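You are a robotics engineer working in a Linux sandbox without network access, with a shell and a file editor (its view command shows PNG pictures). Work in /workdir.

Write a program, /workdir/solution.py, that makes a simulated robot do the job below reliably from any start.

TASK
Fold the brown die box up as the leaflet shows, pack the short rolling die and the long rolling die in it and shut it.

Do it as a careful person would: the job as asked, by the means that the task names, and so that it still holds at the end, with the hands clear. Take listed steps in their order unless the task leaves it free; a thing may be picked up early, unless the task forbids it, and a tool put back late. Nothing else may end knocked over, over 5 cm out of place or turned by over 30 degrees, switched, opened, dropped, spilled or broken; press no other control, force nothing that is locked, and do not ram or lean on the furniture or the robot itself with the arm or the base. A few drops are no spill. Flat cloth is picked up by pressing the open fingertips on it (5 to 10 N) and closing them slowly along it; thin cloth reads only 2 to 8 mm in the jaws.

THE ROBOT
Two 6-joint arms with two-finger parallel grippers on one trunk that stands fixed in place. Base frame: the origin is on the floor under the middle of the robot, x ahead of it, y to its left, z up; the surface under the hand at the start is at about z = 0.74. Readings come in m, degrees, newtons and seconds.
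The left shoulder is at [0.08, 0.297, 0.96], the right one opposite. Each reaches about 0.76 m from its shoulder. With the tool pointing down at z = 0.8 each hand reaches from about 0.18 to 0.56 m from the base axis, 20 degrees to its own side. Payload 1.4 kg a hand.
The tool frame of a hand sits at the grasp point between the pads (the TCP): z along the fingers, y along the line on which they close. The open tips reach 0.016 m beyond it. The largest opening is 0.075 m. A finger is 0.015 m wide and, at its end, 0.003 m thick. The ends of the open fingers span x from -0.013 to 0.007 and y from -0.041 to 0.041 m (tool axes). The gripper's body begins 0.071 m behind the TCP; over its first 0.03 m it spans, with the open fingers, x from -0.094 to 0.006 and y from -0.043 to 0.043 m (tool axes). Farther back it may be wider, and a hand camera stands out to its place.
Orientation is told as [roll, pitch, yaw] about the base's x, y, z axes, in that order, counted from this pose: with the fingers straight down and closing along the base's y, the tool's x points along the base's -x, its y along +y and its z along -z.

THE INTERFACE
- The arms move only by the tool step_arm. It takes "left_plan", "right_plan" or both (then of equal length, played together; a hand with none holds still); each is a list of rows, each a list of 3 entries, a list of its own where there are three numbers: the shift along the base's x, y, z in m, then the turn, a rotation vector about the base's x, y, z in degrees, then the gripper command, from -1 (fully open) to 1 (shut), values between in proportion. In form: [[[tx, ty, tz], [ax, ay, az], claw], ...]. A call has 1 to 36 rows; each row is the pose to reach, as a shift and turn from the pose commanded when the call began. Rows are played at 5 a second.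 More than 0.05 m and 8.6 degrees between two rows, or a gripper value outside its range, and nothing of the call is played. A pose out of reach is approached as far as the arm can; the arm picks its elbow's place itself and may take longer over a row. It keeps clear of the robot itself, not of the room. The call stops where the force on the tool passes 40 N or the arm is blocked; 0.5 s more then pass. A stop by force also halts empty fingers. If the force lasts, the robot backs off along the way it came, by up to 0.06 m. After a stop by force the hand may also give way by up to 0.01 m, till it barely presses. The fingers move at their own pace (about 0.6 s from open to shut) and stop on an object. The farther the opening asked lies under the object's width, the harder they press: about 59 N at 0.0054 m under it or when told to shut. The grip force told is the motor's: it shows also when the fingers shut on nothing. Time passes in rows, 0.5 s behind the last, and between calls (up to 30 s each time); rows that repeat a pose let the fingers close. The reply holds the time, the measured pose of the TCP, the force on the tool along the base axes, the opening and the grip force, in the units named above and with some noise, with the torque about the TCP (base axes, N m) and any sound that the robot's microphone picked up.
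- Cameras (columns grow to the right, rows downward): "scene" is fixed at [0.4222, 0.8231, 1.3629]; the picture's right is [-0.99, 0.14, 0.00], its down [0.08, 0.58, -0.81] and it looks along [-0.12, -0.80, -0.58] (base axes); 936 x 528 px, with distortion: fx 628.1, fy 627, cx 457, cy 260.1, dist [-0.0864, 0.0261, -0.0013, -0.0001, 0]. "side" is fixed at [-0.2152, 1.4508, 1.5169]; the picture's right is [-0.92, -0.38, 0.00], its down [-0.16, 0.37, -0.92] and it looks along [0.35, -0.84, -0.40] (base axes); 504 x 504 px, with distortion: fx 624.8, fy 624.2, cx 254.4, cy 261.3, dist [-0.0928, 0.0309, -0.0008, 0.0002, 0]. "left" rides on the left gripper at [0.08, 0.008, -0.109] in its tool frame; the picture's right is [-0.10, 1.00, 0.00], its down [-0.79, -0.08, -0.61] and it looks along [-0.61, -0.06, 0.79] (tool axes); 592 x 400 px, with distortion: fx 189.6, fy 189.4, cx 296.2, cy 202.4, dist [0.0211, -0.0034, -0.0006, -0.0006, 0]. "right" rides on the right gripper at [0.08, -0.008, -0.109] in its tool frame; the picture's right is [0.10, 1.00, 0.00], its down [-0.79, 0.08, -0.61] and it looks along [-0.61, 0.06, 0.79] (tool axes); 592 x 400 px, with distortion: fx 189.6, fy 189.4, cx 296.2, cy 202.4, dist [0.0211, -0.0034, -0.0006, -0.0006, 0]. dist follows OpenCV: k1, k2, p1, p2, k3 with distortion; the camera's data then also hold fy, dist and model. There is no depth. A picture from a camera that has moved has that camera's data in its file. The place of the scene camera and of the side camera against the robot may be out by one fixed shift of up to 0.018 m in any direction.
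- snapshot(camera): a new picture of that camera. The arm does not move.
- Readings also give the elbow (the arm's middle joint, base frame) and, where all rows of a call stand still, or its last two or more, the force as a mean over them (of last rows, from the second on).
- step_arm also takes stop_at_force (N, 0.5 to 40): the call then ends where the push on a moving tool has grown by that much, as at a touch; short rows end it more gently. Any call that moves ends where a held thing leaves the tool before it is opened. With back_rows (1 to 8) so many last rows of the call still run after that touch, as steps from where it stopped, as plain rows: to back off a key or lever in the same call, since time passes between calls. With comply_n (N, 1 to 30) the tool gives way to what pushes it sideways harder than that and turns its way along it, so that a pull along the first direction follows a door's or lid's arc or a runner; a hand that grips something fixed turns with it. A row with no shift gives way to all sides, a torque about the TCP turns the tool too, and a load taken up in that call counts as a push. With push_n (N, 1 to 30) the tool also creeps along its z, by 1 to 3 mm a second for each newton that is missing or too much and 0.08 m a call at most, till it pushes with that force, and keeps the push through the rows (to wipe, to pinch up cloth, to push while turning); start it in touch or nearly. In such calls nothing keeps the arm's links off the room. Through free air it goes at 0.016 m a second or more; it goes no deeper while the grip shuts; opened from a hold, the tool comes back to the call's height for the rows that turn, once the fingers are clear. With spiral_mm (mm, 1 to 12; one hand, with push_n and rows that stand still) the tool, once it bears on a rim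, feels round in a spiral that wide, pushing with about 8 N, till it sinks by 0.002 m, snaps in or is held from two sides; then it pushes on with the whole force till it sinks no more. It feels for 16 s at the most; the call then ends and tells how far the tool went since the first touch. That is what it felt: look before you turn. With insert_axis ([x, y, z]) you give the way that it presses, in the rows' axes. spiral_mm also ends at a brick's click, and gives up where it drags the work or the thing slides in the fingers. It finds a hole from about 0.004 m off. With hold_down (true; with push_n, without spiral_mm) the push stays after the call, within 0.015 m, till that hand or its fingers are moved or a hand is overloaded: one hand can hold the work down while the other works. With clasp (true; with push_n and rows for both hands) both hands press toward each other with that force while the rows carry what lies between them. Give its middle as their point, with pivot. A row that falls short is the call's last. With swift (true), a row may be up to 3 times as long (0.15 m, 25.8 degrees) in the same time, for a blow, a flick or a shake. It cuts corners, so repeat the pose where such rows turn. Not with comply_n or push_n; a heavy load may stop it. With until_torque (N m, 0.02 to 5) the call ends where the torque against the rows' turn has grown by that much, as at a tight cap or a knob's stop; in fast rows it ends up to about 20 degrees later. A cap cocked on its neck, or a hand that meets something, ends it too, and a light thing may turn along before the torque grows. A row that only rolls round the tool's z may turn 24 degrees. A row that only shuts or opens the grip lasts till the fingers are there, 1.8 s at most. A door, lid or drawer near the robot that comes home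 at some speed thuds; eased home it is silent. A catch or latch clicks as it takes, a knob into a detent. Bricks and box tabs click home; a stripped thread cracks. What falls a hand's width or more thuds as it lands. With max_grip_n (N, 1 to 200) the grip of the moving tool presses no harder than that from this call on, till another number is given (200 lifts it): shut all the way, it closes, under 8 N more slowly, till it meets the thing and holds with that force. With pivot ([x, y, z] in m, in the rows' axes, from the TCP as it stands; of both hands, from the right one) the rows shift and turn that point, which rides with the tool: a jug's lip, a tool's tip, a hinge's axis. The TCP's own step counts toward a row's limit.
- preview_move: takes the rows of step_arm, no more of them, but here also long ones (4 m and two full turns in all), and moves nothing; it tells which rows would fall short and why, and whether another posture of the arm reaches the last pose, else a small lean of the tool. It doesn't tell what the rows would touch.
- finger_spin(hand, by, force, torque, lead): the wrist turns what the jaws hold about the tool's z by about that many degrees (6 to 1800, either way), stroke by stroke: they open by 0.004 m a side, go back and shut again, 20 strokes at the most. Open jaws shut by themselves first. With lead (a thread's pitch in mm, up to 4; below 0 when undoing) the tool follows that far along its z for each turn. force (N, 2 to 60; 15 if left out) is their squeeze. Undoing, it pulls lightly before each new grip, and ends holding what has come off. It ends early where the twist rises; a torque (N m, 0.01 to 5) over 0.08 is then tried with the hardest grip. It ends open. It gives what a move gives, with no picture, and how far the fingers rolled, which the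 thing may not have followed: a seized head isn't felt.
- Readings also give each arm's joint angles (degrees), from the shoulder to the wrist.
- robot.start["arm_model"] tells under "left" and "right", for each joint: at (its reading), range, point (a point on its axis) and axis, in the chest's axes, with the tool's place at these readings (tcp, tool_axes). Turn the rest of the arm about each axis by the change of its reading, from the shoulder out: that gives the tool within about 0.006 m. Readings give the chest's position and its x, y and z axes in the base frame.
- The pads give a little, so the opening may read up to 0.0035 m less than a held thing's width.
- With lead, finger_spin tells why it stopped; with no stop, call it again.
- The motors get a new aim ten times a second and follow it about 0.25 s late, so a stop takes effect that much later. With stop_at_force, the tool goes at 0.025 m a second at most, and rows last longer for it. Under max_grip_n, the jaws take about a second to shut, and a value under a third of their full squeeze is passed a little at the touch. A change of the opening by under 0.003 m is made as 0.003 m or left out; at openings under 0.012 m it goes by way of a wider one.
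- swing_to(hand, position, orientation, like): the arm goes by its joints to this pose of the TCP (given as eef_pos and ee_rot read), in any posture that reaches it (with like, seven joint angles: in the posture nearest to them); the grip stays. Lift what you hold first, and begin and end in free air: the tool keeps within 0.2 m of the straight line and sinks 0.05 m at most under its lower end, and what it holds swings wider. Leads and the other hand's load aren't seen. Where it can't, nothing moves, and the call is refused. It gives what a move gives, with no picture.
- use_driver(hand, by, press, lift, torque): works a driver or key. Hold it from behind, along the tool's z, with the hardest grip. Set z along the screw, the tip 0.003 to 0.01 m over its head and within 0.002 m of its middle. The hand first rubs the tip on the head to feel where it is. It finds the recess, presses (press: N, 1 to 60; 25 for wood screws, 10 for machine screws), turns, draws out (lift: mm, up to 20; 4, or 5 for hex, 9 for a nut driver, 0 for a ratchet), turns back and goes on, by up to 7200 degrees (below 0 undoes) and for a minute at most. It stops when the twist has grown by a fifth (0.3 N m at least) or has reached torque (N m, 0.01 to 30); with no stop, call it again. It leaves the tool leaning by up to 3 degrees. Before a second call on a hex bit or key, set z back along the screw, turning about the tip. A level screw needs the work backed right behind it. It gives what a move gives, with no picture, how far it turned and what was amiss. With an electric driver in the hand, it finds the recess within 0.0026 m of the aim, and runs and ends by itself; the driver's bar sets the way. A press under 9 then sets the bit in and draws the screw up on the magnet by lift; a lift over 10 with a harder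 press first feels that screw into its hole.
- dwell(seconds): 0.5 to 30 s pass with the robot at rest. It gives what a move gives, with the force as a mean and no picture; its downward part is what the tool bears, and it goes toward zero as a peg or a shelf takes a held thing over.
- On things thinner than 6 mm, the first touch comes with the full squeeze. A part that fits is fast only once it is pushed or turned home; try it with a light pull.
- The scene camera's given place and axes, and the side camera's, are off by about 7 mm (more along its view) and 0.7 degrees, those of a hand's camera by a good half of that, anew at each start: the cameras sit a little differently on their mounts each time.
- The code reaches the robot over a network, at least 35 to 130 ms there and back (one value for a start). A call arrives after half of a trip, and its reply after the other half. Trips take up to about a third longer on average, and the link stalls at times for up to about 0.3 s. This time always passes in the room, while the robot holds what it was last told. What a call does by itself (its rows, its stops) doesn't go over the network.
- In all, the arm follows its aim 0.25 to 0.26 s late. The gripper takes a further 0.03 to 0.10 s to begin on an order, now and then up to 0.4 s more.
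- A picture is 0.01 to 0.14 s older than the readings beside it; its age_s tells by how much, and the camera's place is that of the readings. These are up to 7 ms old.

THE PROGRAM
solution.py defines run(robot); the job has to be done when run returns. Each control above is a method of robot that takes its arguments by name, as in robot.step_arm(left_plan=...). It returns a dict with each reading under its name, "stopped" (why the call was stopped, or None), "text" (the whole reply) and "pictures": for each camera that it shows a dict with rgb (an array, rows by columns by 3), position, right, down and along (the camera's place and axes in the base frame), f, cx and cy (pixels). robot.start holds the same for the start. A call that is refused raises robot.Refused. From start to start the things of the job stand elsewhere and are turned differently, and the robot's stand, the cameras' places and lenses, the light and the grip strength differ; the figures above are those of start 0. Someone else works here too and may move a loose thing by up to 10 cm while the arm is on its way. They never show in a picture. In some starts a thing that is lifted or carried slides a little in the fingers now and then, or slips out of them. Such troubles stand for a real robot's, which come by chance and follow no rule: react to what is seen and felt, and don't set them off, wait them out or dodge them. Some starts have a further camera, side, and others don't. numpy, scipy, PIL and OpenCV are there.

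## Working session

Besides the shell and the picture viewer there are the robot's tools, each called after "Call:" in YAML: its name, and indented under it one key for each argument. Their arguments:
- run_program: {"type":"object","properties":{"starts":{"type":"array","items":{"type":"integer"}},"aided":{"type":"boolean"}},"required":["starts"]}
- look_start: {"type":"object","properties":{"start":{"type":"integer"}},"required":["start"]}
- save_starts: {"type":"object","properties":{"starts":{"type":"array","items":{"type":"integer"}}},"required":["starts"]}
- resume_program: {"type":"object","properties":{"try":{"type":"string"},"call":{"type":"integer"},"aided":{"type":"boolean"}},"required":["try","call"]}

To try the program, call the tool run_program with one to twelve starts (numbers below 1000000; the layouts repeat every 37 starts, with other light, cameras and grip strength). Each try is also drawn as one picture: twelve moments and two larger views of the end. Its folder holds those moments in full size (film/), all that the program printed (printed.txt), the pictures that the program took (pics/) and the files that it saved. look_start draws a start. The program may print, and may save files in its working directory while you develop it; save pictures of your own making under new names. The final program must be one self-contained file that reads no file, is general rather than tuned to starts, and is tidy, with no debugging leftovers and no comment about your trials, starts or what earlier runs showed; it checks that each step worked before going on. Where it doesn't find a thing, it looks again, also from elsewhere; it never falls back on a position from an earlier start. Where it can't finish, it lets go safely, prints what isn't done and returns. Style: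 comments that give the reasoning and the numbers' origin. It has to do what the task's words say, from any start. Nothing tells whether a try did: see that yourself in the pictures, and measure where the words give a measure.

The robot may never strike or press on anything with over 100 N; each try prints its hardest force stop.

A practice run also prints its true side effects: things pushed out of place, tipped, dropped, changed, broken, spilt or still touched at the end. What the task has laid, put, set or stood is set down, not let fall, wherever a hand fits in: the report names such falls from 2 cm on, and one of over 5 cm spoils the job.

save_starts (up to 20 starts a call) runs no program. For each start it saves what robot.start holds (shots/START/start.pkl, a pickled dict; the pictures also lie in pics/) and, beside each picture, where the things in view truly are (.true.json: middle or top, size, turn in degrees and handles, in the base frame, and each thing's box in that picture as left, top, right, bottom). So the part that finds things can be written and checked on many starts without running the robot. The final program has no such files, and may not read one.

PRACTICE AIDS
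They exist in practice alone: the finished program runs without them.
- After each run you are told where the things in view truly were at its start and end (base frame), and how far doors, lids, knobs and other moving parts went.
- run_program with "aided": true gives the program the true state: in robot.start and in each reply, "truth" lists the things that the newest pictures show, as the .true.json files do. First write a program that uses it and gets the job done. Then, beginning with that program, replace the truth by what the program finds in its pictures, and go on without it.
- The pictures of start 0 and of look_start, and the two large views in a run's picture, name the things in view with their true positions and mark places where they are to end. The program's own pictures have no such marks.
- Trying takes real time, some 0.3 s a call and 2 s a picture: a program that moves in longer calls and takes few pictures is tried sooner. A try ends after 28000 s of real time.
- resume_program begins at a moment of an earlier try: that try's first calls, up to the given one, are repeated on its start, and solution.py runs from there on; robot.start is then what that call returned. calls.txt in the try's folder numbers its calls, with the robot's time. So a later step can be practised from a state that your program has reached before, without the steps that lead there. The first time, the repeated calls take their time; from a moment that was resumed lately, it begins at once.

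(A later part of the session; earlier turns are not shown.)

```bash
cd /workdir; ls; wc -l src/*.py
```

```text
cam.py
dry.py
fit0.py
geo.py
last.sh
lib.py
lib0.py
lib1.py
mk.py
mont.py
old
p1.py
p2.py
p3.py
pics
plan.py
runs
shots
side.py
solution.py
src
start0
tips.py
top.py
v
  323 src/10_base.py
   90 src/20_shapes.py
  205 src/30_sight.py
   74 src/40_eyes.py
   67 src/dev.py
    7 src/e10.py
    3 src/e11.py
    5 src/e5.py
   25 src/e6.py
   10 src/e7.py
    7 src/e8.py
    2 src/e9.py
  223 src/ops.py
 1041 total
```

```bash
cd /workdir; cat src/10_base.py
```

```text
import copy
from collections import namedtuple

import cv2
import numpy as np
from scipy.ndimage import map_coordinates
from scipy.optimize import least_squares
from scipy.spatial.transform import Rotation

TABLE = 740.0
SIDE = {"left": 1, "right": -1}


class Trouble(Exception):
    """A step did not work."""


# ------------------------------------------------------------------ geometry

def sin(a):
    return np.sin(np.radians(a))


def cos(a):
    return np.cos(np.radians(a))


def heading(v):
    return np.degrees(np.arctan2(v[1], v[0]))


def wrap(a):
    return (a + 180) % 360 - 180


def vec(*a):
    return np.array(a, float)


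def turn(rotvec):
    return Rotation.from_rotvec(rotvec, degrees=True).as_matrix()


def rot(axis, a):
    c, s = cos(a), sin(a)
    return np.array({"x": [[1, 0, 0], [0, c, -s], [0, s, c]],
                     "y": [[c, 0, s], [0, 1, 0], [-s, 0, c]],
                     "z": [[c, -s, 0], [s, c, 0], [0, 0, 1]]}[axis])


def rotvec(R):
    return Rotation.from_matrix(R).as_rotvec(degrees=True)


def rpy(roll=0, pitch=0, yaw=0):
    """Tool axes for the robot's roll, pitch and yaw (all zero: fingers down)."""
    return rot("z", yaw) @ rot("y", pitch) @ rot("x", roll) @ np.diag([-1.0, 1, -1])


# An aim for one hand: the point midway between the fingertips, the tool axes,
# the opening, and the force that the fingers are to exert there.
Aim = namedtuple("Aim", "p R gap force")
TIP = vec(-3, 0, 16)    # that point in the tool frame
OPEN = 75.0


class Pose:
    """An origin and axes in the room."""

    def __init__(self, p, R):
        self.p, self.R = p, R

    def world(self, local):
        return self.p + np.asarray(local, float) @ self.R.T

    def local(self, world):
        return (world - self.p) @ self.R

    def at(self, point, R=np.eye(3)):
        return Pose(self.world(point), self.R @ R)

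    def aim(self, point, R, gap=0.0, finger=0, force=(0, 0, 0)):
        """Put the middle (finger 0) or the pad's end of one finger (+1, -1) at a local point."""
        R = self.R @ R
        return Aim(self.world(point) - R[:, 1] * finger * max(gap, 0) / 2, R, gap, self.R @ force)


class Frame(Pose):
    """A place and heading on the table; z counts from the table top."""

    def __init__(self, x, y, yaw):
        super().__init__(vec(x, y, TABLE), rot("z", yaw))
        self.yaw = yaw

    def sub(self, u, v, yaw):
        return Frame(*self.world((u, v, 0))[:2], self.yaw + yaw)


def between(a, b, t):
    return Aim(a.p + t * (b.p - a.p), turn(t * rotvec(b.R @ a.R.T)) @ a.R,
               a.gap + t * (b.gap - a.gap), a.force + t * (b.force - a.force))


# ---------------------------------------------------------------------- arms

# Link lengths as robot.start["arm_model"] gives them.
BASE, SHOULDER, UPPER, FORE, WRIST = vec(60, 300, 960), 20, 264, vec(245, 0, 60), 74
HAND = vec(44, 0, 166.3)    # TCP from the wrist centre, tool axes
LIMITS = np.array([[-150, -88, 16, -88, -88, -118], [150, 118, 175, 88, 88, 118]], float)
# Joint stiffness (N m / rad) and the lag that friction leaves (degrees), from
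# comparing commands with readings.
STIFFNESS = vec(80, 80, 80, 10, 10, 10)
LAG = vec(0.4, 0.95, 0.65, 0.7, 0.6, 0.45)
# What lies behind the motors, from comparing readings with pictures of the blank: play in degrees,
# flex as a share of the motors' own give, and the wrist's sag under the hand's weight.
PLAY, FLEX = 0.09, 0.13


def sag(q):
    return vec(0, 0, 0, 0.75 * sin(q[1] + q[2] + q[3]), 0, 0)


def chain(side, q):
    """Points on the six joint axes, the axes, the TCP and the tool axes."""
    p, A = BASE * [1, side, 1], np.eye(3)
    points, axes = [], []
    links = vec(0, 0, 0), vec(SHOULDER, 0, 0), vec(0, 0, UPPER), FORE, vec(WRIST, 0, 0), vec(0, 0, 0)
    for link, axis, angle in zip(links, "zyyyzx", q - vec(0, 0, 90, 0, 0, 0)):
        p = p + A @ link
        points.append(p)
        axes.append(A[:, "xyz".index(axis)])
        A = A @ rot(axis, angle)
    R = A @ rot("y", 90)
    return np.array(points), np.array(axes), p + R @ HAND, R


def joints(side, tcp, R):
    """Joint angles for a pose, elbow up; None where the arm does not get there."""
    x, z = R[:, 0], R[:, 2]
    w = tcp - R @ HAND - BASE * [1, side, 1]
    q1 = heading(w)
    out, across = rot("z", q1)[:, :2].T
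    d = vec(z @ out, z[2])
    q5 = heading((np.hypot(*d), z @ across))
    d /= np.hypot(*d)
    r, h = vec(w @ out - SHOULDER, w[2]) - WRIST * d
    fore = np.linalg.norm(FORE)
    c = (r * r + h * h - UPPER ** 2 - fore ** 2) / (2 * UPPER * fore)
    if abs(c) > 1:
        return None
    bend = np.degrees(np.arccos(c))
    q2 = heading((h, r)) - heading((UPPER + fore * c, fore * sin(bend)))
    q3 = bend + heading(FORE[::2])
    q4 = wrap(90 - heading(d) - q2 - q3)
    x0 = np.cross(across, d[0] * out + vec(0, 0, d[1]))
    return vec(q1, q2, q3, q4, q5, heading((x0 @ x, np.cross(x0, x) @ z)))


class Arm:
    """One arm, with what is known of the gap between its readings and the truth."""

    def __init__(self, name, start):
        self.name, self.side = name, SIDE[name]
        self.zero = np.zeros(6)     # true joint angles less the read ones
        self.shift = np.zeros(3)    # of the whole arm
        self.nudge = np.zeros(3)    # what the last close look added to that shift
        self.restart(start)
        # The camera on the hand as it is told, in tool axes; the fingertips' error in its picture; its skew.
        picture = Picture(start["pictures"][name])
        self.mount = (picture.p - self.tcp) @ self.R, self.R.T @ picture.C
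        self.tip_errors, self.skew = [], np.zeros(3)

    def restart(self, reading):
        """Take the measured pose for the commanded one, as the robot does at the start and after a stop."""
        self.read(reading)
        self.command = self.tcp, self.R
        self.q_aim, self.drift, self.give = self.q, np.zeros(6), np.zeros(6)
        self.aim = self.where()

    def read(self, reading):
        self.tcp = 1000 * np.array(reading[self.name + "_eef_pos"])
        self.R = rpy(*reading[self.name + "_ee_rot"])
        self.gap = 1000 * reading[self.name + "_finger_gap"]
        self.force = np.array(reading[self.name + "_wrist_force"])
        self.q = joints(self.side, self.tcp, self.R)

    def forward(self, q):
        _, _, p, R = chain(self.side, q + self.zero + sag(q))
        return p + self.shift + self.nudge + R @ TIP, R

    def settled(self, q):
        """Read joint angles, less the play and the flex that the motors do not see."""
        return q - PLAY * self.drift - FLEX * self.give

    def where(self):
        return Aim(*self.forward(self.settled(self.q)), min(self.gap, OPEN), np.zeros(3))

    def camera(self, q):
        p, R = self.forward(q)
        R = R @ turn(self.skew)
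        error = np.median(self.tip_errors, axis=0) if self.tip_errors else 0
        return p + R @ (self.mount[0] + error - TIP), R @ self.mount[1]

    def inverse(self, aim, margin=0):
        q = joints(self.side, aim.p - self.shift - self.nudge - aim.R @ TIP, aim.R)
        if q is None:
            return None
        q = q - self.zero - sag(q)
        return q if (q > LIMITS[0] + margin).all() and (q < LIMITS[1] - margin).all() else None

    def lead(self, aim):
        """The pose to command: each joint is led by its friction and by the give under the wanted force."""
        q = self.inverse(aim)
        self.drift = np.clip(self.drift + (q - self.q_aim) / 0.12, -1, 1)
        self.q_aim, self.aim = q, aim
        points, axes, _, _ = chain(self.side, q + self.zero)
        self.give = np.degrees(np.cross(axes, aim.p - self.shift - points) @ aim.force / 1000 / STIFFNESS)
        p, R = chain(self.side, q + self.drift * (LAG + PLAY) + (1 + FLEX) * self.give)[2:]
        return Aim(p, R, aim.gap, aim.force)

    def compliance(self, way):
        """How far the tips give this way, in mm for each newton."""
        points, axes, _, _ = chain(self.side, self.q + self.zero)
        levers = np.cross(axes, self.aim.p - self.shift - points) @ way
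        return (1 + FLEX) * (levers ** 2 / STIFFNESS).sum() / 1000

    def path(self, aims, step):
        """Rows along straight lines through the aims, at most `step` mm apart."""
        rows, a = [], self.aim
        for b in aims:
            n = max(np.linalg.norm(b.p - a.p) / step, np.linalg.norm(rotvec(b.R @ a.R.T)) / min(7, step),
                    np.linalg.norm(b.force - a.force) / 2, abs(b.gap - a.gap) / (3 * step), 1)
            n = int(np.ceil(n - 0.01))
            rows += [between(a, b, (i + 1) / n) for i in range(n)]
            a = b
        return rows

    def raised(self, aim, height):
        """The aim lifted to at least this height; where the wrist does not bend that far, the tool tips outward."""
        p = vec(*aim.p[:2], max(aim.p[2], TABLE + height))
        across = rot("z", heading(p - BASE * [1, self.side, 1]))[:, 1]
        for tip in range(0, 60, 4):
            high = Aim(p, turn(-tip * across) @ aim.R, aim.gap, np.zeros(3))
            if self.inverse(high, 4) is not None:
                return high
        raise Trouble("the %s hand does not reach %s" % (self.name, p.round()))

    def route(self, goal, height):
        """Rows to the goal: straight up to `height`, across joint by joint, so always in reach, and straight down."""
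        rise, fall = ([self.raised(a, h) for h in np.linspace(a.p[2] - TABLE, height, 5)] for a in (self.aim, goal))
        q0, q1 = self.inverse(rise[-1]), self.inverse(fall[-1])
        n = int(max(np.linalg.norm(fall[-1].p - rise[-1].p) / 35, np.linalg.norm(q1 - q0) / 7)) + 1
        across = [self.raised(Aim(*self.forward(q0 + t * (q1 - q0)), goal.gap, None), height)
                  for t in np.arange(1, n + 1) / n]
        ends = [aims[1:] if aims[0].p[2] < TABLE + height else [] for aims in (rise, fall)]
        return self.path(ends[0] + across + ends[1][-2::-1] + [goal], 40)


class Robot:
    """The two arms behind the robot's calls."""

    def __init__(self, link):
        self.link = link
        self.left, self.right = Arm("left", link.start), Arm("right", link.start)
        self.arms = self.left, self.right

    def read(self, reply):
        for arm in self.arms:
            arm.read(reply)

    def play(self, rows, **options):
        """Play the rows of one arm or of both; the shorter list rests on its last row."""
        for arm, aims in rows.items():
            for aim in aims:
                if arm.inverse(aim) is None:
                    raise Trouble("the %s hand does not reach %s" % (arm.name, aim.p.round()))
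        steps = [[Aim(*arm.command, arm.aim.gap, arm.aim.force) for arm in rows]]
        for i in range(max(map(len, rows.values()))):
            pairs = list(zip(steps[-1], [arm.lead(aims[min(i, len(aims) - 1)]) for arm, aims in rows.items()]))
            # A row may be 50 mm and 8.6 degrees long.
            n = 1 + int(max(max(np.linalg.norm(b.p - a.p) / 49, np.linalg.norm(rotvec(b.R @ a.R.T)) / 8.5)
                            for a, b in pairs))
            steps += [[between(a, b, (k + 1) / n) for a, b in pairs] for k in range(n)]
        for first in range(1, len(steps), 36):
            plans = {}
            for arm, poses in zip(rows, zip(*steps[first:first + 36])):
                p0, R0 = arm.command
                plans[arm.name + "_plan"] = [[((p - p0) / 1000).tolist(), rotvec(R @ R0.T).tolist(),
                                              float(np.clip(1 - 2 * gap / OPEN, -1, 1))] for p, R, gap, _ in poses]
                arm.command = poses[-1][:2]
            reply = self.link.step_arm(**plans, **options)
            self.read(reply)
            short = [str(reply[key]) for key in reply if "out of reach" in key]
            if reply["stopped"] or short:
                raise Trouble(reply["stopped"] or short[0])

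    def move(self, *moves, step=25, **options):
        """moves: (arm, aim, aim, ...) for one arm or for both."""
        self.play({arm: arm.path(aims, step) for arm, *aims in moves}, **options)

    def travel(self, *moves, height=90):
        """moves: (arm, goal) for one arm or for both."""
        self.play({arm: arm.route(goal, height) for arm, goal in moves})
        for arm, _ in moves:
            # A quick move may overshoot; the next one is led from where the joints have stuck.
            arm.q_aim = arm.settled(arm.q)

    def strive(self, *moves, tries=3):
        """moves: (arm, aim, way, least, most). The arms are soft, so each one's push along its way is raised or
        eased, between least and most newtons, until its tips are at the aim. Gives how far each falls short."""
        pushes = [(arm.aim.force - aim.force) @ way for arm, aim, way, _, _ in moves]
        for _ in range(tries):
            pushes = [np.clip(push, *move[3:]) for push, move in zip(pushes, moves)]
            self.move(*[(arm, aim._replace(force=aim.force + push * way))
                        for push, (arm, aim, way, _, _) in zip(pushes, moves)], step=6)
            short = [(aim.p - arm.where().p) @ way for arm, aim, way, _, _ in moves]
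            if max(map(abs, short)) < 1.5:
                break
            pushes = [push + miss / arm.compliance(way) for push, miss, (arm, _, way, _, _) in zip(pushes, short, moves)]
        return short

    def wait(self, seconds):
        self.read(self.link.dwell(seconds=seconds))
```

```bash
cd /workdir; cat src/20_shapes.py src/30_sight.py
```

```text
# -------------------------------------------------------------------- shapes

# The blank, measured flat: u runs from the middle of the base toward the lid,
# v to the left of that. The card is 3 mm thick and folds about its mid-plane.
CARD = 3.0
HALF_U, HALF_V = 56.5, 76.5     # the base, from its middle to its creases
WALL = 53.2                     # height of the walls, and half the length of a side
Panel = namedtuple("Panel", "parent crease way outlines")


def both_halves(*points):
    return list(points) + [(u, -v) for u, v in points]


def panels():
    """Each panel: what it hangs on, a point of its crease, the way it points when flat, convex outlines."""
    tabs = [[(u, s * v) for u in (-160, -168.5) for v in (26.5, 57.5)] for s in (1, -1)]
    wing = (114.5, 72), (118.6, 86.8), (130, 98.3), (145, 108.7), (163, 117.8), (186, 117.8), (204, 72)
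    ear = (53.2, 79.5), (111.7, 79.5), (111.7, 118.4), (92, 127.7), (53.2, 127.8)
    table = {
        "base": Panel(None, None, None, [both_halves((-HALF_U, HALF_V), (HALF_U, HALF_V))]),
        "front": Panel("base", (-HALF_U, 0), (-1, 0), [both_halves((-HALF_U, 78), (-109.7, 78))]),
        "top": Panel("front", (-109.7, 0), (-1, 0), [both_halves((-109.7, 74.5), (-116.5, 74.5))]),
        "inner": Panel("top", (-116.5, 0), (-1, 0), [both_halves((-116.5, 74.5), (-165.6, 70.8))] + tabs),
        "back": Panel("base", (HALF_U, 0), (1, 0), [both_halves((HALF_U, 76), (109.7, 76))]),
        "lid": Panel("back", (109.7, 0), (1, 0), [both_halves((109.7, 72), (212.5, 72))]),
        "flap": Panel("lid", (212.5, 0), (1, 0), [both_halves((212.5, 68.5), (256, 56.8))])}
    for name, s in SIDE.items():
        table[name + " side"] = Panel("base", (0, s * HALF_V), (0, s),
                                      [[(u, s * v) for u in (-WALL, WALL) for v in (HALF_V, HALF_V + WALL)]])
        table[name + " wing"] = Panel("lid", (0, s * 72), (0, s), [[(u, s * v) for u, v in wing]])
        for end, e in ("front", -1), ("back", 1):
            table["%s %s ear" % (name, end)] = Panel(name + " side", (e * WALL, 0), (e, 0),
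                                                     [[(e * u, s * v) for u, v in ear]])
    return table


PANELS = panels()


class Thing:
    """Something that stands on the table; `state` holds x, y, yaw and whatever else shapes it."""

    def __init__(self, **state):
        self.state = state

    @property
    def frame(self):
        return Frame(self.state["x"], self.state["y"], self.state["yaw"])

    def but(self, changes):
        other = copy.copy(self)
        other.state = {**self.state, **changes}
        return other


class Box(Thing):
    """The blank in any state of folding: its state also holds each crease's angle (0: flat)."""

    def __init__(self, x, y, yaw):
        super().__init__(x=x, y=y, yaw=yaw, **{name: 0.0 for name in PANELS if name != "base"})

    def poses(self):
        """For each panel the turn and shift that take its flat (u, v, 0) into the room."""
        frame = self.frame
        poses = {"base": (frame.R, frame.world((0, 0, CARD / 2)))}
        for name, panel in list(PANELS.items())[1:]:
            R, t = poses[panel.parent]
            du, dv = panel.way
            folded = R @ (rot("x", dv * self.state[name]) if dv else rot("y", -du * self.state[name]))
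            poses[name] = folded, t + (R - folded) @ vec(*panel.crease, 0)
        return poses

    SLABS = [(name, np.array([(u, v, w) for u, v in outline for w in (-CARD / 2, CARD / 2)]))
             for name, panel in PANELS.items() for outline in panel.outlines]

    def solids(self):
        poses = self.poses()
        return [corners @ poses[name][0].T + poses[name][1] for name, corners in self.SLABS]


class Die(Thing):
    WIDTH, HEIGHT = 28.0, 16.0

    def __init__(self, x, y, yaw, length):
        super().__init__(x=x, y=y, yaw=yaw, length=length, z=0.0)

    def solids(self):
        return [self.frame.world([(u * self.state["length"] / 2, v * self.WIDTH / 2, self.state["z"] + w)
                                  for u in (-1, 1) for v in (-1, 1) for w in (0, self.HEIGHT)])]
# --------------------------------------------------------------------- sight

class Picture:
    """One picture, sorted by colour into table, card and the rest."""

    def __init__(self, data):
        self.p = 1000 * np.array(data["position"])
        self.C = np.array([data["right"], data["down"], data["along"]]).T
        self.K = np.array([[data["f"], 0, data["cx"]], [0, data.get("fy", data["f"]), data["cy"]], [0, 0, 1]])
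        self.dist = np.array(data.get("dist", np.zeros(5)), float)
        self.arm = self.q = self.plan = None
        rgb = data["rgb"].astype(np.float32)
        self.light = cv2.GaussianBlur(rgb[..., 1], (0, 0), 0.5)
        # Zero on card and on its dark cut edges alike, and linear, so that blur does not shift an edge.
        self.green = cv2.GaussianBlur(rgb[..., 1] - 0.87 * rgb[..., 0], (0, 0), 0.7)
        r, g, b = np.moveaxis(cv2.GaussianBlur(rgb, (0, 0), 0.9) + 1, 2, 0)
        hue, warmth = (g - r) / (g + r), (g - b) / (g + b)
        # The table's hue is about 0.2, that of grey things 0 and that of card -0.07; card lacks blue.
        self.table = ((hue > 0.1) & (warmth > -0.02) & (g > 30)).astype(np.float32)
        self.card = ((hue < -0.02) & (hue > -0.2) & (warmth > 0.06) & (warmth < 0.3) & (g > 40)).astype(np.float32)

    def project(self, points, pose=None):
        p, C = pose or (self.p, self.C)
        d = (points - p) @ C
        x, y = np.moveaxis(np.clip(d[..., :2] / np.maximum(d[..., 2:], 1e-3), -2.2, 2.2), -1, 0)
        k1, k2, p1, p2, _ = self.dist
        r2 = x * x + y * y
        k = 1 + r2 * (k1 + r2 * k2)
        return np.stack([x * k + 2 * p1 * x * y + p2 * (r2 + 2 * x * x),
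                         y * k + 2 * p2 * x * y + p1 * (r2 + 2 * y * y)], -1) * self.K.diagonal()[:2] + self.K[:2, 2]

    @staticmethod
    def sample(layer, pixels):
        return map_coordinates(layer, [pixels[..., 1], pixels[..., 0]], order=1, cval=0.0)

    def shadow(self, points):
        """Where the sight lines through these points meet the table."""
        drop = np.maximum(self.p[2] - points[..., 2:], 10)
        return self.p[:2] + (points[..., :2] - self.p[:2]) * (self.p[2] - TABLE) / drop

    def outline(self, thing, spacing=4.0):
        """Points where the thing should stand out against the table, as weights of its corners, and
        for each a direction along its edge that has the table on the right."""
        solids = thing.solids()
        corners = np.vstack(solids)
        flat = self.shadow(corners)
        starts = np.cumsum([0] + [len(s) for s in solids])
        rings = [a + cv2.convexHull(flat[a:b].astype(np.float32), returnPoints=False).ravel()
                 for a, b in zip(starts, starts[1:])]
        first, second = np.concatenate(rings), np.concatenate([np.roll(ring, -1) for ring in rings])
        along = flat[second] - flat[first]
        out = along[:, ::-1] * [1, -1] / (np.linalg.norm(along, axis=1)[:, None] + 1e-9)
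        counts = (np.linalg.norm(corners[second] - corners[first], axis=1) / spacing - 0.7).astype(int)
        edge = np.repeat(np.arange(len(first)), counts)
        t = np.concatenate([(np.arange(n) + 0.9) / (n + 0.8) for n in counts])
        weights = np.eye(len(corners))[first[edge]] * (1 - t)[:, None] + np.eye(len(corners))[second[edge]] * t[:, None]
        points, keep = weights @ corners, True
        for beyond in 0.3, 3, 6:
            probe = self.shadow(points) + beyond * out[edge]
            depth = probe @ out.T - (flat[first] * out).sum(1)
            keep &= np.maximum.reduceat(depth, np.cumsum([0] + [len(r) for r in rings[:-1]]), axis=1).min(1) > 0
        keep &= (points[:, 2] < self.p[2] - 30) & ((points - self.p) @ self.C[:, 2] > 40)
        return weights[keep], (corners[second] - corners[first])[edge][keep]

    def edges(self, thing, reach):
        """Look up to `reach` pixels across the outline for the step into green.
        Gives corner weights, edge normals and the edge's pixels."""
        weights, along = self.outline(thing)
        points = weights @ np.vstack(thing.solids())
        pixels = self.project(points)
        tangent = self.project(points + 0.01 * along) - pixels
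        normal = tangent[:, ::-1] * [-1, 1] / (np.linalg.norm(tangent, axis=1)[:, None] + 1e-9)
        offsets = np.arange(-reach - 1, reach + 1.1, 0.5)
        profile = self.sample(self.green, pixels[:, None] + offsets[:, None] * normal[:, None])
        slope = profile[:, 2:] - profile[:, :-2]
        i, k = np.arange(len(points)), slope[:, 1:-1].argmax(1) + 1
        a, b, c = slope[i, k - 1], slope[i, k], slope[i, k + 1]
        found = pixels + normal * (offsets[k + 1] + 0.25 * np.clip((a - c) / (a - 2 * b + c - 1e-9), -1, 1))[:, None]
        inside = ((pixels > 6) & (pixels < np.array(self.green.shape[::-1]) - 6)).all(1)
        good = (inside & (b >= np.maximum(a, c)) & (b > 0.15 * self.sample(self.green, found + 3 * normal))
                & (self.sample(self.table, found + 2.5 * normal) > 0.7) & (self.sample(self.table, found + 4 * normal) > 0.7))
        inner = [found - d * normal for d in (2, 3.5, 5, 7)]
        if isinstance(thing, Box):
            good &= np.max([self.sample(self.card, p) for p in inner], axis=0) > 0.7
        else:
            good &= self.sample(self.table, inner[0]) < 0.3
        return weights[good], normal[good], found[good]

    def from_above(self):
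        """Card, table and what is neither, as they fall on the grid over the table."""
        if self.plan is None:
            pixels = self.project(GRID).astype(np.float32)
            pixels[(GRID - self.p) @ self.C[:, 2] < 20] = -9
            self.plan = [cv2.remap(layer, pixels, None, cv2.INTER_LINEAR) for layer in
                         (self.card, self.table, 1 - self.card - self.table)]
        return self.plan

    def stencil(self, thing):
        """The grid cells that the thing hides from this camera."""
        mask = np.zeros(GRID.shape[:2], np.uint8)
        for solid in thing.solids():
            cells = np.clip((self.shadow(solid) - GRID[0, 0, :2]) / CELL, -999, 999)
            cv2.fillConvexPoly(mask, cv2.convexHull((16 * cells).astype(np.int32)), 1, shift=4)
        return mask

    def score(self, thing):
        card, table, _ = self.from_above()
        return float(((card - table) * self.stencil(thing)).sum())

    def tip_error(self):
        """Where the camera truly sits against the open fingertips, less where it is told to; None if unclear."""
        p, C = self.arm.mount
        tips, seen = vec((5, -39, 16), (5, 39, 16)), []    # the corners that the camera sees as their points
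        across, down = np.arange(-14, 14, 0.25), np.arange(-14, 20, 0.25)
        for x, y in self.project(tips, (p, C)):
            patch = self.sample(self.light, np.stack(np.meshgrid(x + across, y + down), -1))
            finger, ground = np.percentile(patch[-24:], 15), np.percentile(patch[:48], 30)
            _, blobs = cv2.connectedComponents((patch < (finger + ground) / 2).astype(np.uint8))
            if ground < 1.5 * finger or not blobs[-1].any():
                return None
            mask = blobs == np.bincount(blobs[-1][blobs[-1] > 0]).argmax()
            top = np.argmax(mask.sum(1) >= 4)
            if not 0 < top < len(down) - 8:
                return None
            seen.append((x + across[mask[top + 8]].mean(), y + down[top]))
        best = least_squares(lambda e: (self.project(tips, (p + e, C)) - seen).ravel(), np.zeros(3))
        return best.x if abs(best.fun).max() < 1.5 else None


CELL = 2.5
GRID = np.stack(np.broadcast_arrays(np.arange(-50, 1000, CELL), np.arange(-650, 750, CELL)[:, None], TABLE), -1)


def search(pictures, box, yaws, reach):
    """The place within `reach` mm, and the turn, at which the box covers the most card and the least table."""
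    best, n = (-np.inf, box), int(reach / CELL)
    maps = [np.pad(card - table, n) for card, table, _ in (picture.from_above() for picture in pictures)]
    for yaw in yaws:
        trial, scores = box.but({"yaw": yaw}), 0
        for picture, plan in zip(pictures, maps):
            mask = picture.stencil(trial).astype(np.float32)
            x, y, w, h = cv2.boundingRect(mask.astype(np.uint8))
            if w:
                scores = scores + cv2.matchTemplate(plan[y:y + h + 2 * n, x:x + w + 2 * n], mask[y:y + h, x:x + w],
                                                    cv2.TM_CCORR)
        _, score, _, (i, j) = cv2.minMaxLoc(scores)
        if score > best[0]:
            best = score, trial.but({"x": box.state["x"] + CELL * (i - n), "y": box.state["y"] + CELL * (j - n)})
    return best[1]


Fit = namedtuple("Fit", "thing doubt points share weight")
NOISE = 0.8     # pixels for each edge point: four times their scatter, since neighbours err together


def fit(pictures, thing, spread, slack, reaches=(10, 6, 4, 2, 2)):
    """Lay the thing's outline on the pictures' edges.

    spread: the entries of its state that may change, and by about how much. slack: how far each camera
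    may be off (mm, degrees); the pictures' poses are corrected. The result holds the thing, the doubt
    left in those entries, the number of edge points that fit, their share of those found, and the
    information matrix."""
    names, n = list(spread), len(spread)
    prior = np.r_[list(spread.values()), np.tile(np.repeat(slack, 3), len(pictures))]
    starts = [(picture.p, picture.C) for picture in pictures]

    def unpack(x):
        return (thing.but({name: thing.state[name] + e for name, e in zip(names, x)}),
                [displaced(start, e) for start, e in zip(starts, x[n:].reshape(-1, 6))])

    def misses(x):
        trial, poses = unpack(x)
        corners = np.vstack(trial.solids())
        return np.concatenate([((picture.project(weights @ corners, pose) - found) * normal).sum(1)
                               for picture, pose, (weights, normal, found) in zip(pictures, poses, edges)])

    x = np.zeros(len(prior))
    for reach in reaches:
        edges = [picture.edges(unpack(x)[0], reach) for picture in pictures]
        miss = misses(x)
        J = np.stack([(misses(x + 1e-3 * e) - miss) * 1e3 for e in np.eye(len(x))], 1)
        step, weight = 0, np.ones(len(miss))
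        for _ in range(6):
            H = J.T * weight @ J / NOISE ** 2 + np.diag(prior ** -2.0)
            step = -np.linalg.solve(H, J.T * weight @ miss / NOISE ** 2 + x / prior ** 2)
            weight = 1 / (1 + (4 * (miss + J @ step) / reach) ** 2)
        x = x + step
        for picture, pose in zip(pictures, unpack(x)[1]):
            picture.p, picture.C = pose
    close = abs(misses(x)) < 0.9
    return Fit(unpack(x)[0], dict(zip(names, np.sqrt(np.linalg.inv(H).diagonal()))), close.sum(),
               close.sum() / max(len(close), 1), H)


FOCUS = 150.0   # a camera's error is told for the point this far ahead of it: about where the fingertips are


def displaced(pose, error):
    p, C = pose
    turned = turn(error[3:]) @ C
    return p + error[:3] + FOCUS * (C - turned)[:, 2], turned


def displacement(pose, other):
    return np.r_[other[0] - pose[0] + FOCUS * (other[1] - pose[1])[:, 2], rotvec(other[1] @ pose[1].T)]
```

```bash
cd /workdir; cat src/40_eyes.py; cat src/dev.py
```

```text
# ---------------------------------------------------------------------- eyes

Sighting = namedtuple("Sighting", "arm q pose weight place")


class Eyes:
    """Takes pictures, and uses the flat blank as a target to learn how the arms and cameras truly sit."""

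    def __init__(self, robot):
        self.robot = robot
        self.scene = np.zeros(6)    # the scene camera's error
        self.told = Picture(robot.link.start["pictures"]["scene"])
        self.told = self.told.p, self.told.C
        self.sightings = []         # camera poses in the blank's frame
        self.places = []            # where the blank lay for them: x, y, yaw

    def take(self, arm=None):
        """A picture from this arm's camera, else from the scene camera."""
        name = arm.name if arm else "scene"
        picture = Picture(self.robot.link.snapshot(camera=name)["pictures"][name])
        if arm:
            R = picture.C @ arm.mount[1].T
            picture.arm, picture.q = arm, arm.settled(joints(arm.side, picture.p - R @ arm.mount[0], R))
            arm.nudge = np.zeros(3)
        picture.p, picture.C = self.pose(arm, picture.q)
        return picture

    def pose(self, arm, q):
        return arm.camera(q) if arm else displaced(self.told, self.scene)

    def sight(self, picture, blank):
        """Note the camera's pose against the flat blank; False if the blank is not clearly seen."""
        arm = picture.arm
        error = picture.tip_error() if arm and arm.gap > OPEN - 1 else None
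        if error is not None:
            arm.tip_errors.append(error)
        seen = search([picture], blank, blank.state["yaw"] + vec(-4, 0, 4), 40)
        result = fit([picture], seen, {}, (15, 4), (16, 10, 6, 4, 3, 2, 2))
        if result.points < 90 or result.share < 0.85:
            return False
        frame = seen.frame
        back = np.kron(np.eye(2), frame.R)
        self.sightings.append(Sighting(arm, picture.q, (frame.local(picture.p), frame.R.T @ picture.C),
                                       back.T @ result.weight @ back, len(self.places) - 1))
        return True

    def calibrate(self):
        """Find the joint zeros, shifts and skews that explain all sightings; gives the blank's last place."""
        arms = self.robot.arms
        whiten = []
        for s in self.sightings:
            # Besides the picture's own doubt, a hand is about 1.2 mm and 0.2 degrees off from pose to pose.
            scatter = np.repeat((1.2, 0.2) if s.arm else (0.2, 0.02), 3)
            whiten.append(np.linalg.inv(np.linalg.cholesky(np.linalg.inv(s.weight) + np.diag(scatter ** 2))))

        def misses(x):
            self.scene, self.places = x[24:30], list(x[30:].reshape(-1, 3))
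            out = [self.scene / np.repeat((12, 0.7), 3)]
            for arm, e in zip(arms, x[:24].reshape(2, 12)):
                arm.zero, arm.shift, arm.skew, arm.nudge = e[:6], e[6:9], e[9:], np.zeros(3)
                # The errors in the sizes that the robot's description gives: degrees in the wrist, yet only
                # some millimetres at the hand.
                home = joints(arm.side, vec(350, 250 * arm.side, 900), rpy())
                out += [arm.zero / vec(1, 1, 1, 2.5, 2.5, 2.5), arm.skew / 0.4,
                        (chain(arm.side, home + arm.zero)[2] + arm.shift - chain(arm.side, home)[2]) / 5]
            for s, W in zip(self.sightings, whiten):
                frame, (p, C) = Frame(*self.places[s.place]), self.pose(s.arm, s.q)
                out.append(W @ displacement(s.pose, (frame.local(p), frame.R.T @ C)))
            return np.concatenate(out)

        x = np.concatenate([np.r_[arm.zero, arm.shift, arm.skew] for arm in arms] + [self.scene] + self.places)
        best = least_squares(misses, x + 1e-3, loss="soft_l1", f_scale=2, x_scale="jac", ftol=1e-4)
        misses(best.x)
        return Box(*self.places[-1])
# ---- development layer
import pickle,sys,re,time
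LOG=open('log.txt','w')
def log(*a): print(*[np.round(x,1).tolist() if isinstance(x,(np.ndarray,float)) else x for x in a],file=LOG,flush=True)
SH={'left side':'Ls','right side':'Rs','left front ear':'Lf','right front ear':'Rf','left back ear':'Lb','right back ear':'Rb','front wall':'F','wall top':'T','inner wall':'I','back wall':'B','lid':'Lid','left lid wing':'Lw','right lid wing':'Rw','lid flap':'Fl'}
MINE={k.replace('lid ','').replace(' wall','').replace('wall ',''):v for k,v in SH.items()}
def dump(job):
    return pickle.dumps(dict(arms=[{**a.__dict__,'aim':tuple(a.aim)} for a in job.arms],scene=job.eyes.scene,box=job.box and job.box.state,
        extra={k:(v.state if isinstance(v,Die) else v) for k,v in job.__dict__.items() if k.startswith('m_')},dies={k:d.state for k,d in job.dies.items()}))
class Link:
    """logs every call"""
    def __init__(s,r): s.r=r; s.start=r.start; s.n=0; s.th={}; s.job=None; s.tag=''; s.prev={}; s.note(r.start); s.Refused=r.Refused; s.out=open('rec.pkl','wb'); s.dry=type(r).__name__=='Fake'; s.last=None
    def note(s,r):
        for t in r.get('truth',[]): s.th[t['name']]=t
        s.fresh={t['name'] for t in r.get('truth',[])}
    def ang(s,k): return s.th['brown die box '+{v:k for k,v in SH.items()}[k]]['now']
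    def box(s):
        b=s.th['brown die box']; return Box(b['centre'][0]*1000,b['centre'][1]*1000,b['yaw']+90).but({m:s.ang(v) for m,v in MINE.items() if 'brown die box '+{v:k for k,v in SH.items()}[v] in s.th})
    def state(s,full=False):
        if 'brown die box' not in s.th: return ''
        b=s.th['brown die box']; now={v:round(s.ang(v)) for k,v in SH.items() if 'brown die box '+k in s.th}
        now['@']='%d,%d,%d d%d t%d'%(*np.round(np.array(b['centre'])*1000-[0,0,741]),wrap(b['yaw']+90),b['tilt'])
        for k in('short','long'):
            d=s.th.get(k+' rolling die')
            if d: now[k]='%d,%d,%d y%d'%(*np.round(np.array(d['centre'])*1000-[0,0,748]),d['yaw'])
        o=' '.join('%s=%s'%kv for kv in now.items() if full or kv[1]!=s.prev.get(kv[0],0)); s.prev=now; return o
    def compare(s,what,F,B):
        o=''
        if 'brown die box' in s.th:
            T=s.box().state; o=' '.join('%s%+.0f'%(MINE.get(k,k),wrap(B.state[k]-T[k])) for k in B.state if abs(wrap(B.state[k]-T[k]))>1.5)
        else: o=' '.join('%s=%.0f'%(MINE.get(k,k),v) for k,v in B.state.items() if abs(v)>3)
        log('  ',what,'%d %.2f'%(F.points,F.share) if F else '','err',o,*[a.name[0]+str(a.nudge.round(1).tolist()) for a in s.job.arms if a.nudge.any()])
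    def flush(s):
        if s.last: s.last['job']=dump(s.job); pickle.dump(s.last,s.out); s.out.flush(); s.last=None
    def __getattr__(s,name):
        def call(**k):
            s.flush()
            r=getattr(s.r,name)(**k); s.n+=1; s.note(r); b=s.job
            e=dict(n=s.n,name=name,tag=s.tag,th=dict(s.th),fresh=s.fresh,r={k:v for k,v in r.items() if k not in('pictures','text','truth')})
            if name=='snapshot': e['cam']=k['camera']; e['pic']={**r['pictures'][k['camera']],'rgb':None}
            elif name!='preview_move':
                b.read(r); o=[]
                for a in b.arms:
                    if a.name+'_plan' in k: o.append('%s%d,%d,%d'%(a.name[0],*np.round(a.where().p-a.aim.p))+(' g%.0f'%a.gap if 1<a.gap<72 and abs(a.gap-a.aim.gap)>1.5 else ''))
                x=[l[:110] for l in r['text'].split('\n') if l and not re.match('(left|right)(_| joints)|chest|t:|truth|stops so',l)]
                log(s.n,s.tag or '.',*o,s.state(),*x); s.tag=''
            s.last=e
            return r
        return call
def setup(robot):
    L=Link(robot)
    if STATE: L.start={**robot.start,'pictures':pickle.loads(STATE)[3]}
    for p in L.start['pictures'].values(): p.setdefault('rgb',np.zeros((9,9,3)))
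    j=L.job=Job(L)
    if STATE:
        L.n,th,d,_=pickle.loads(STATE); L.th={**th,**L.th}; d=pickle.loads(d)
        for a,e in zip(j.arms,d['arms']): a.__dict__.update(e); a.aim=Aim(*a.aim)
        j.eyes.scene=d['scene']; j.box=Box(0,0,0).but(d['box']); j.__dict__.update(d['extra']); j.dies={k:Die(0,0,0,0).but(v) for k,v in d['dies'].items()}
    else: pickle.dump({c:{k:v for k,v in p.items() if k!='rgb'} for c,p in robot.start['pictures'].items()},open('cams.pkl','wb'))
    return L,j
_play=Robot.play
def play(s,rows,**k): s.link.flush(); _play(s,rows,**k)
Robot.play=play
def run(robot):
    L,j=setup(robot)
    try: go(L,j)
    finally: L.flush()
```

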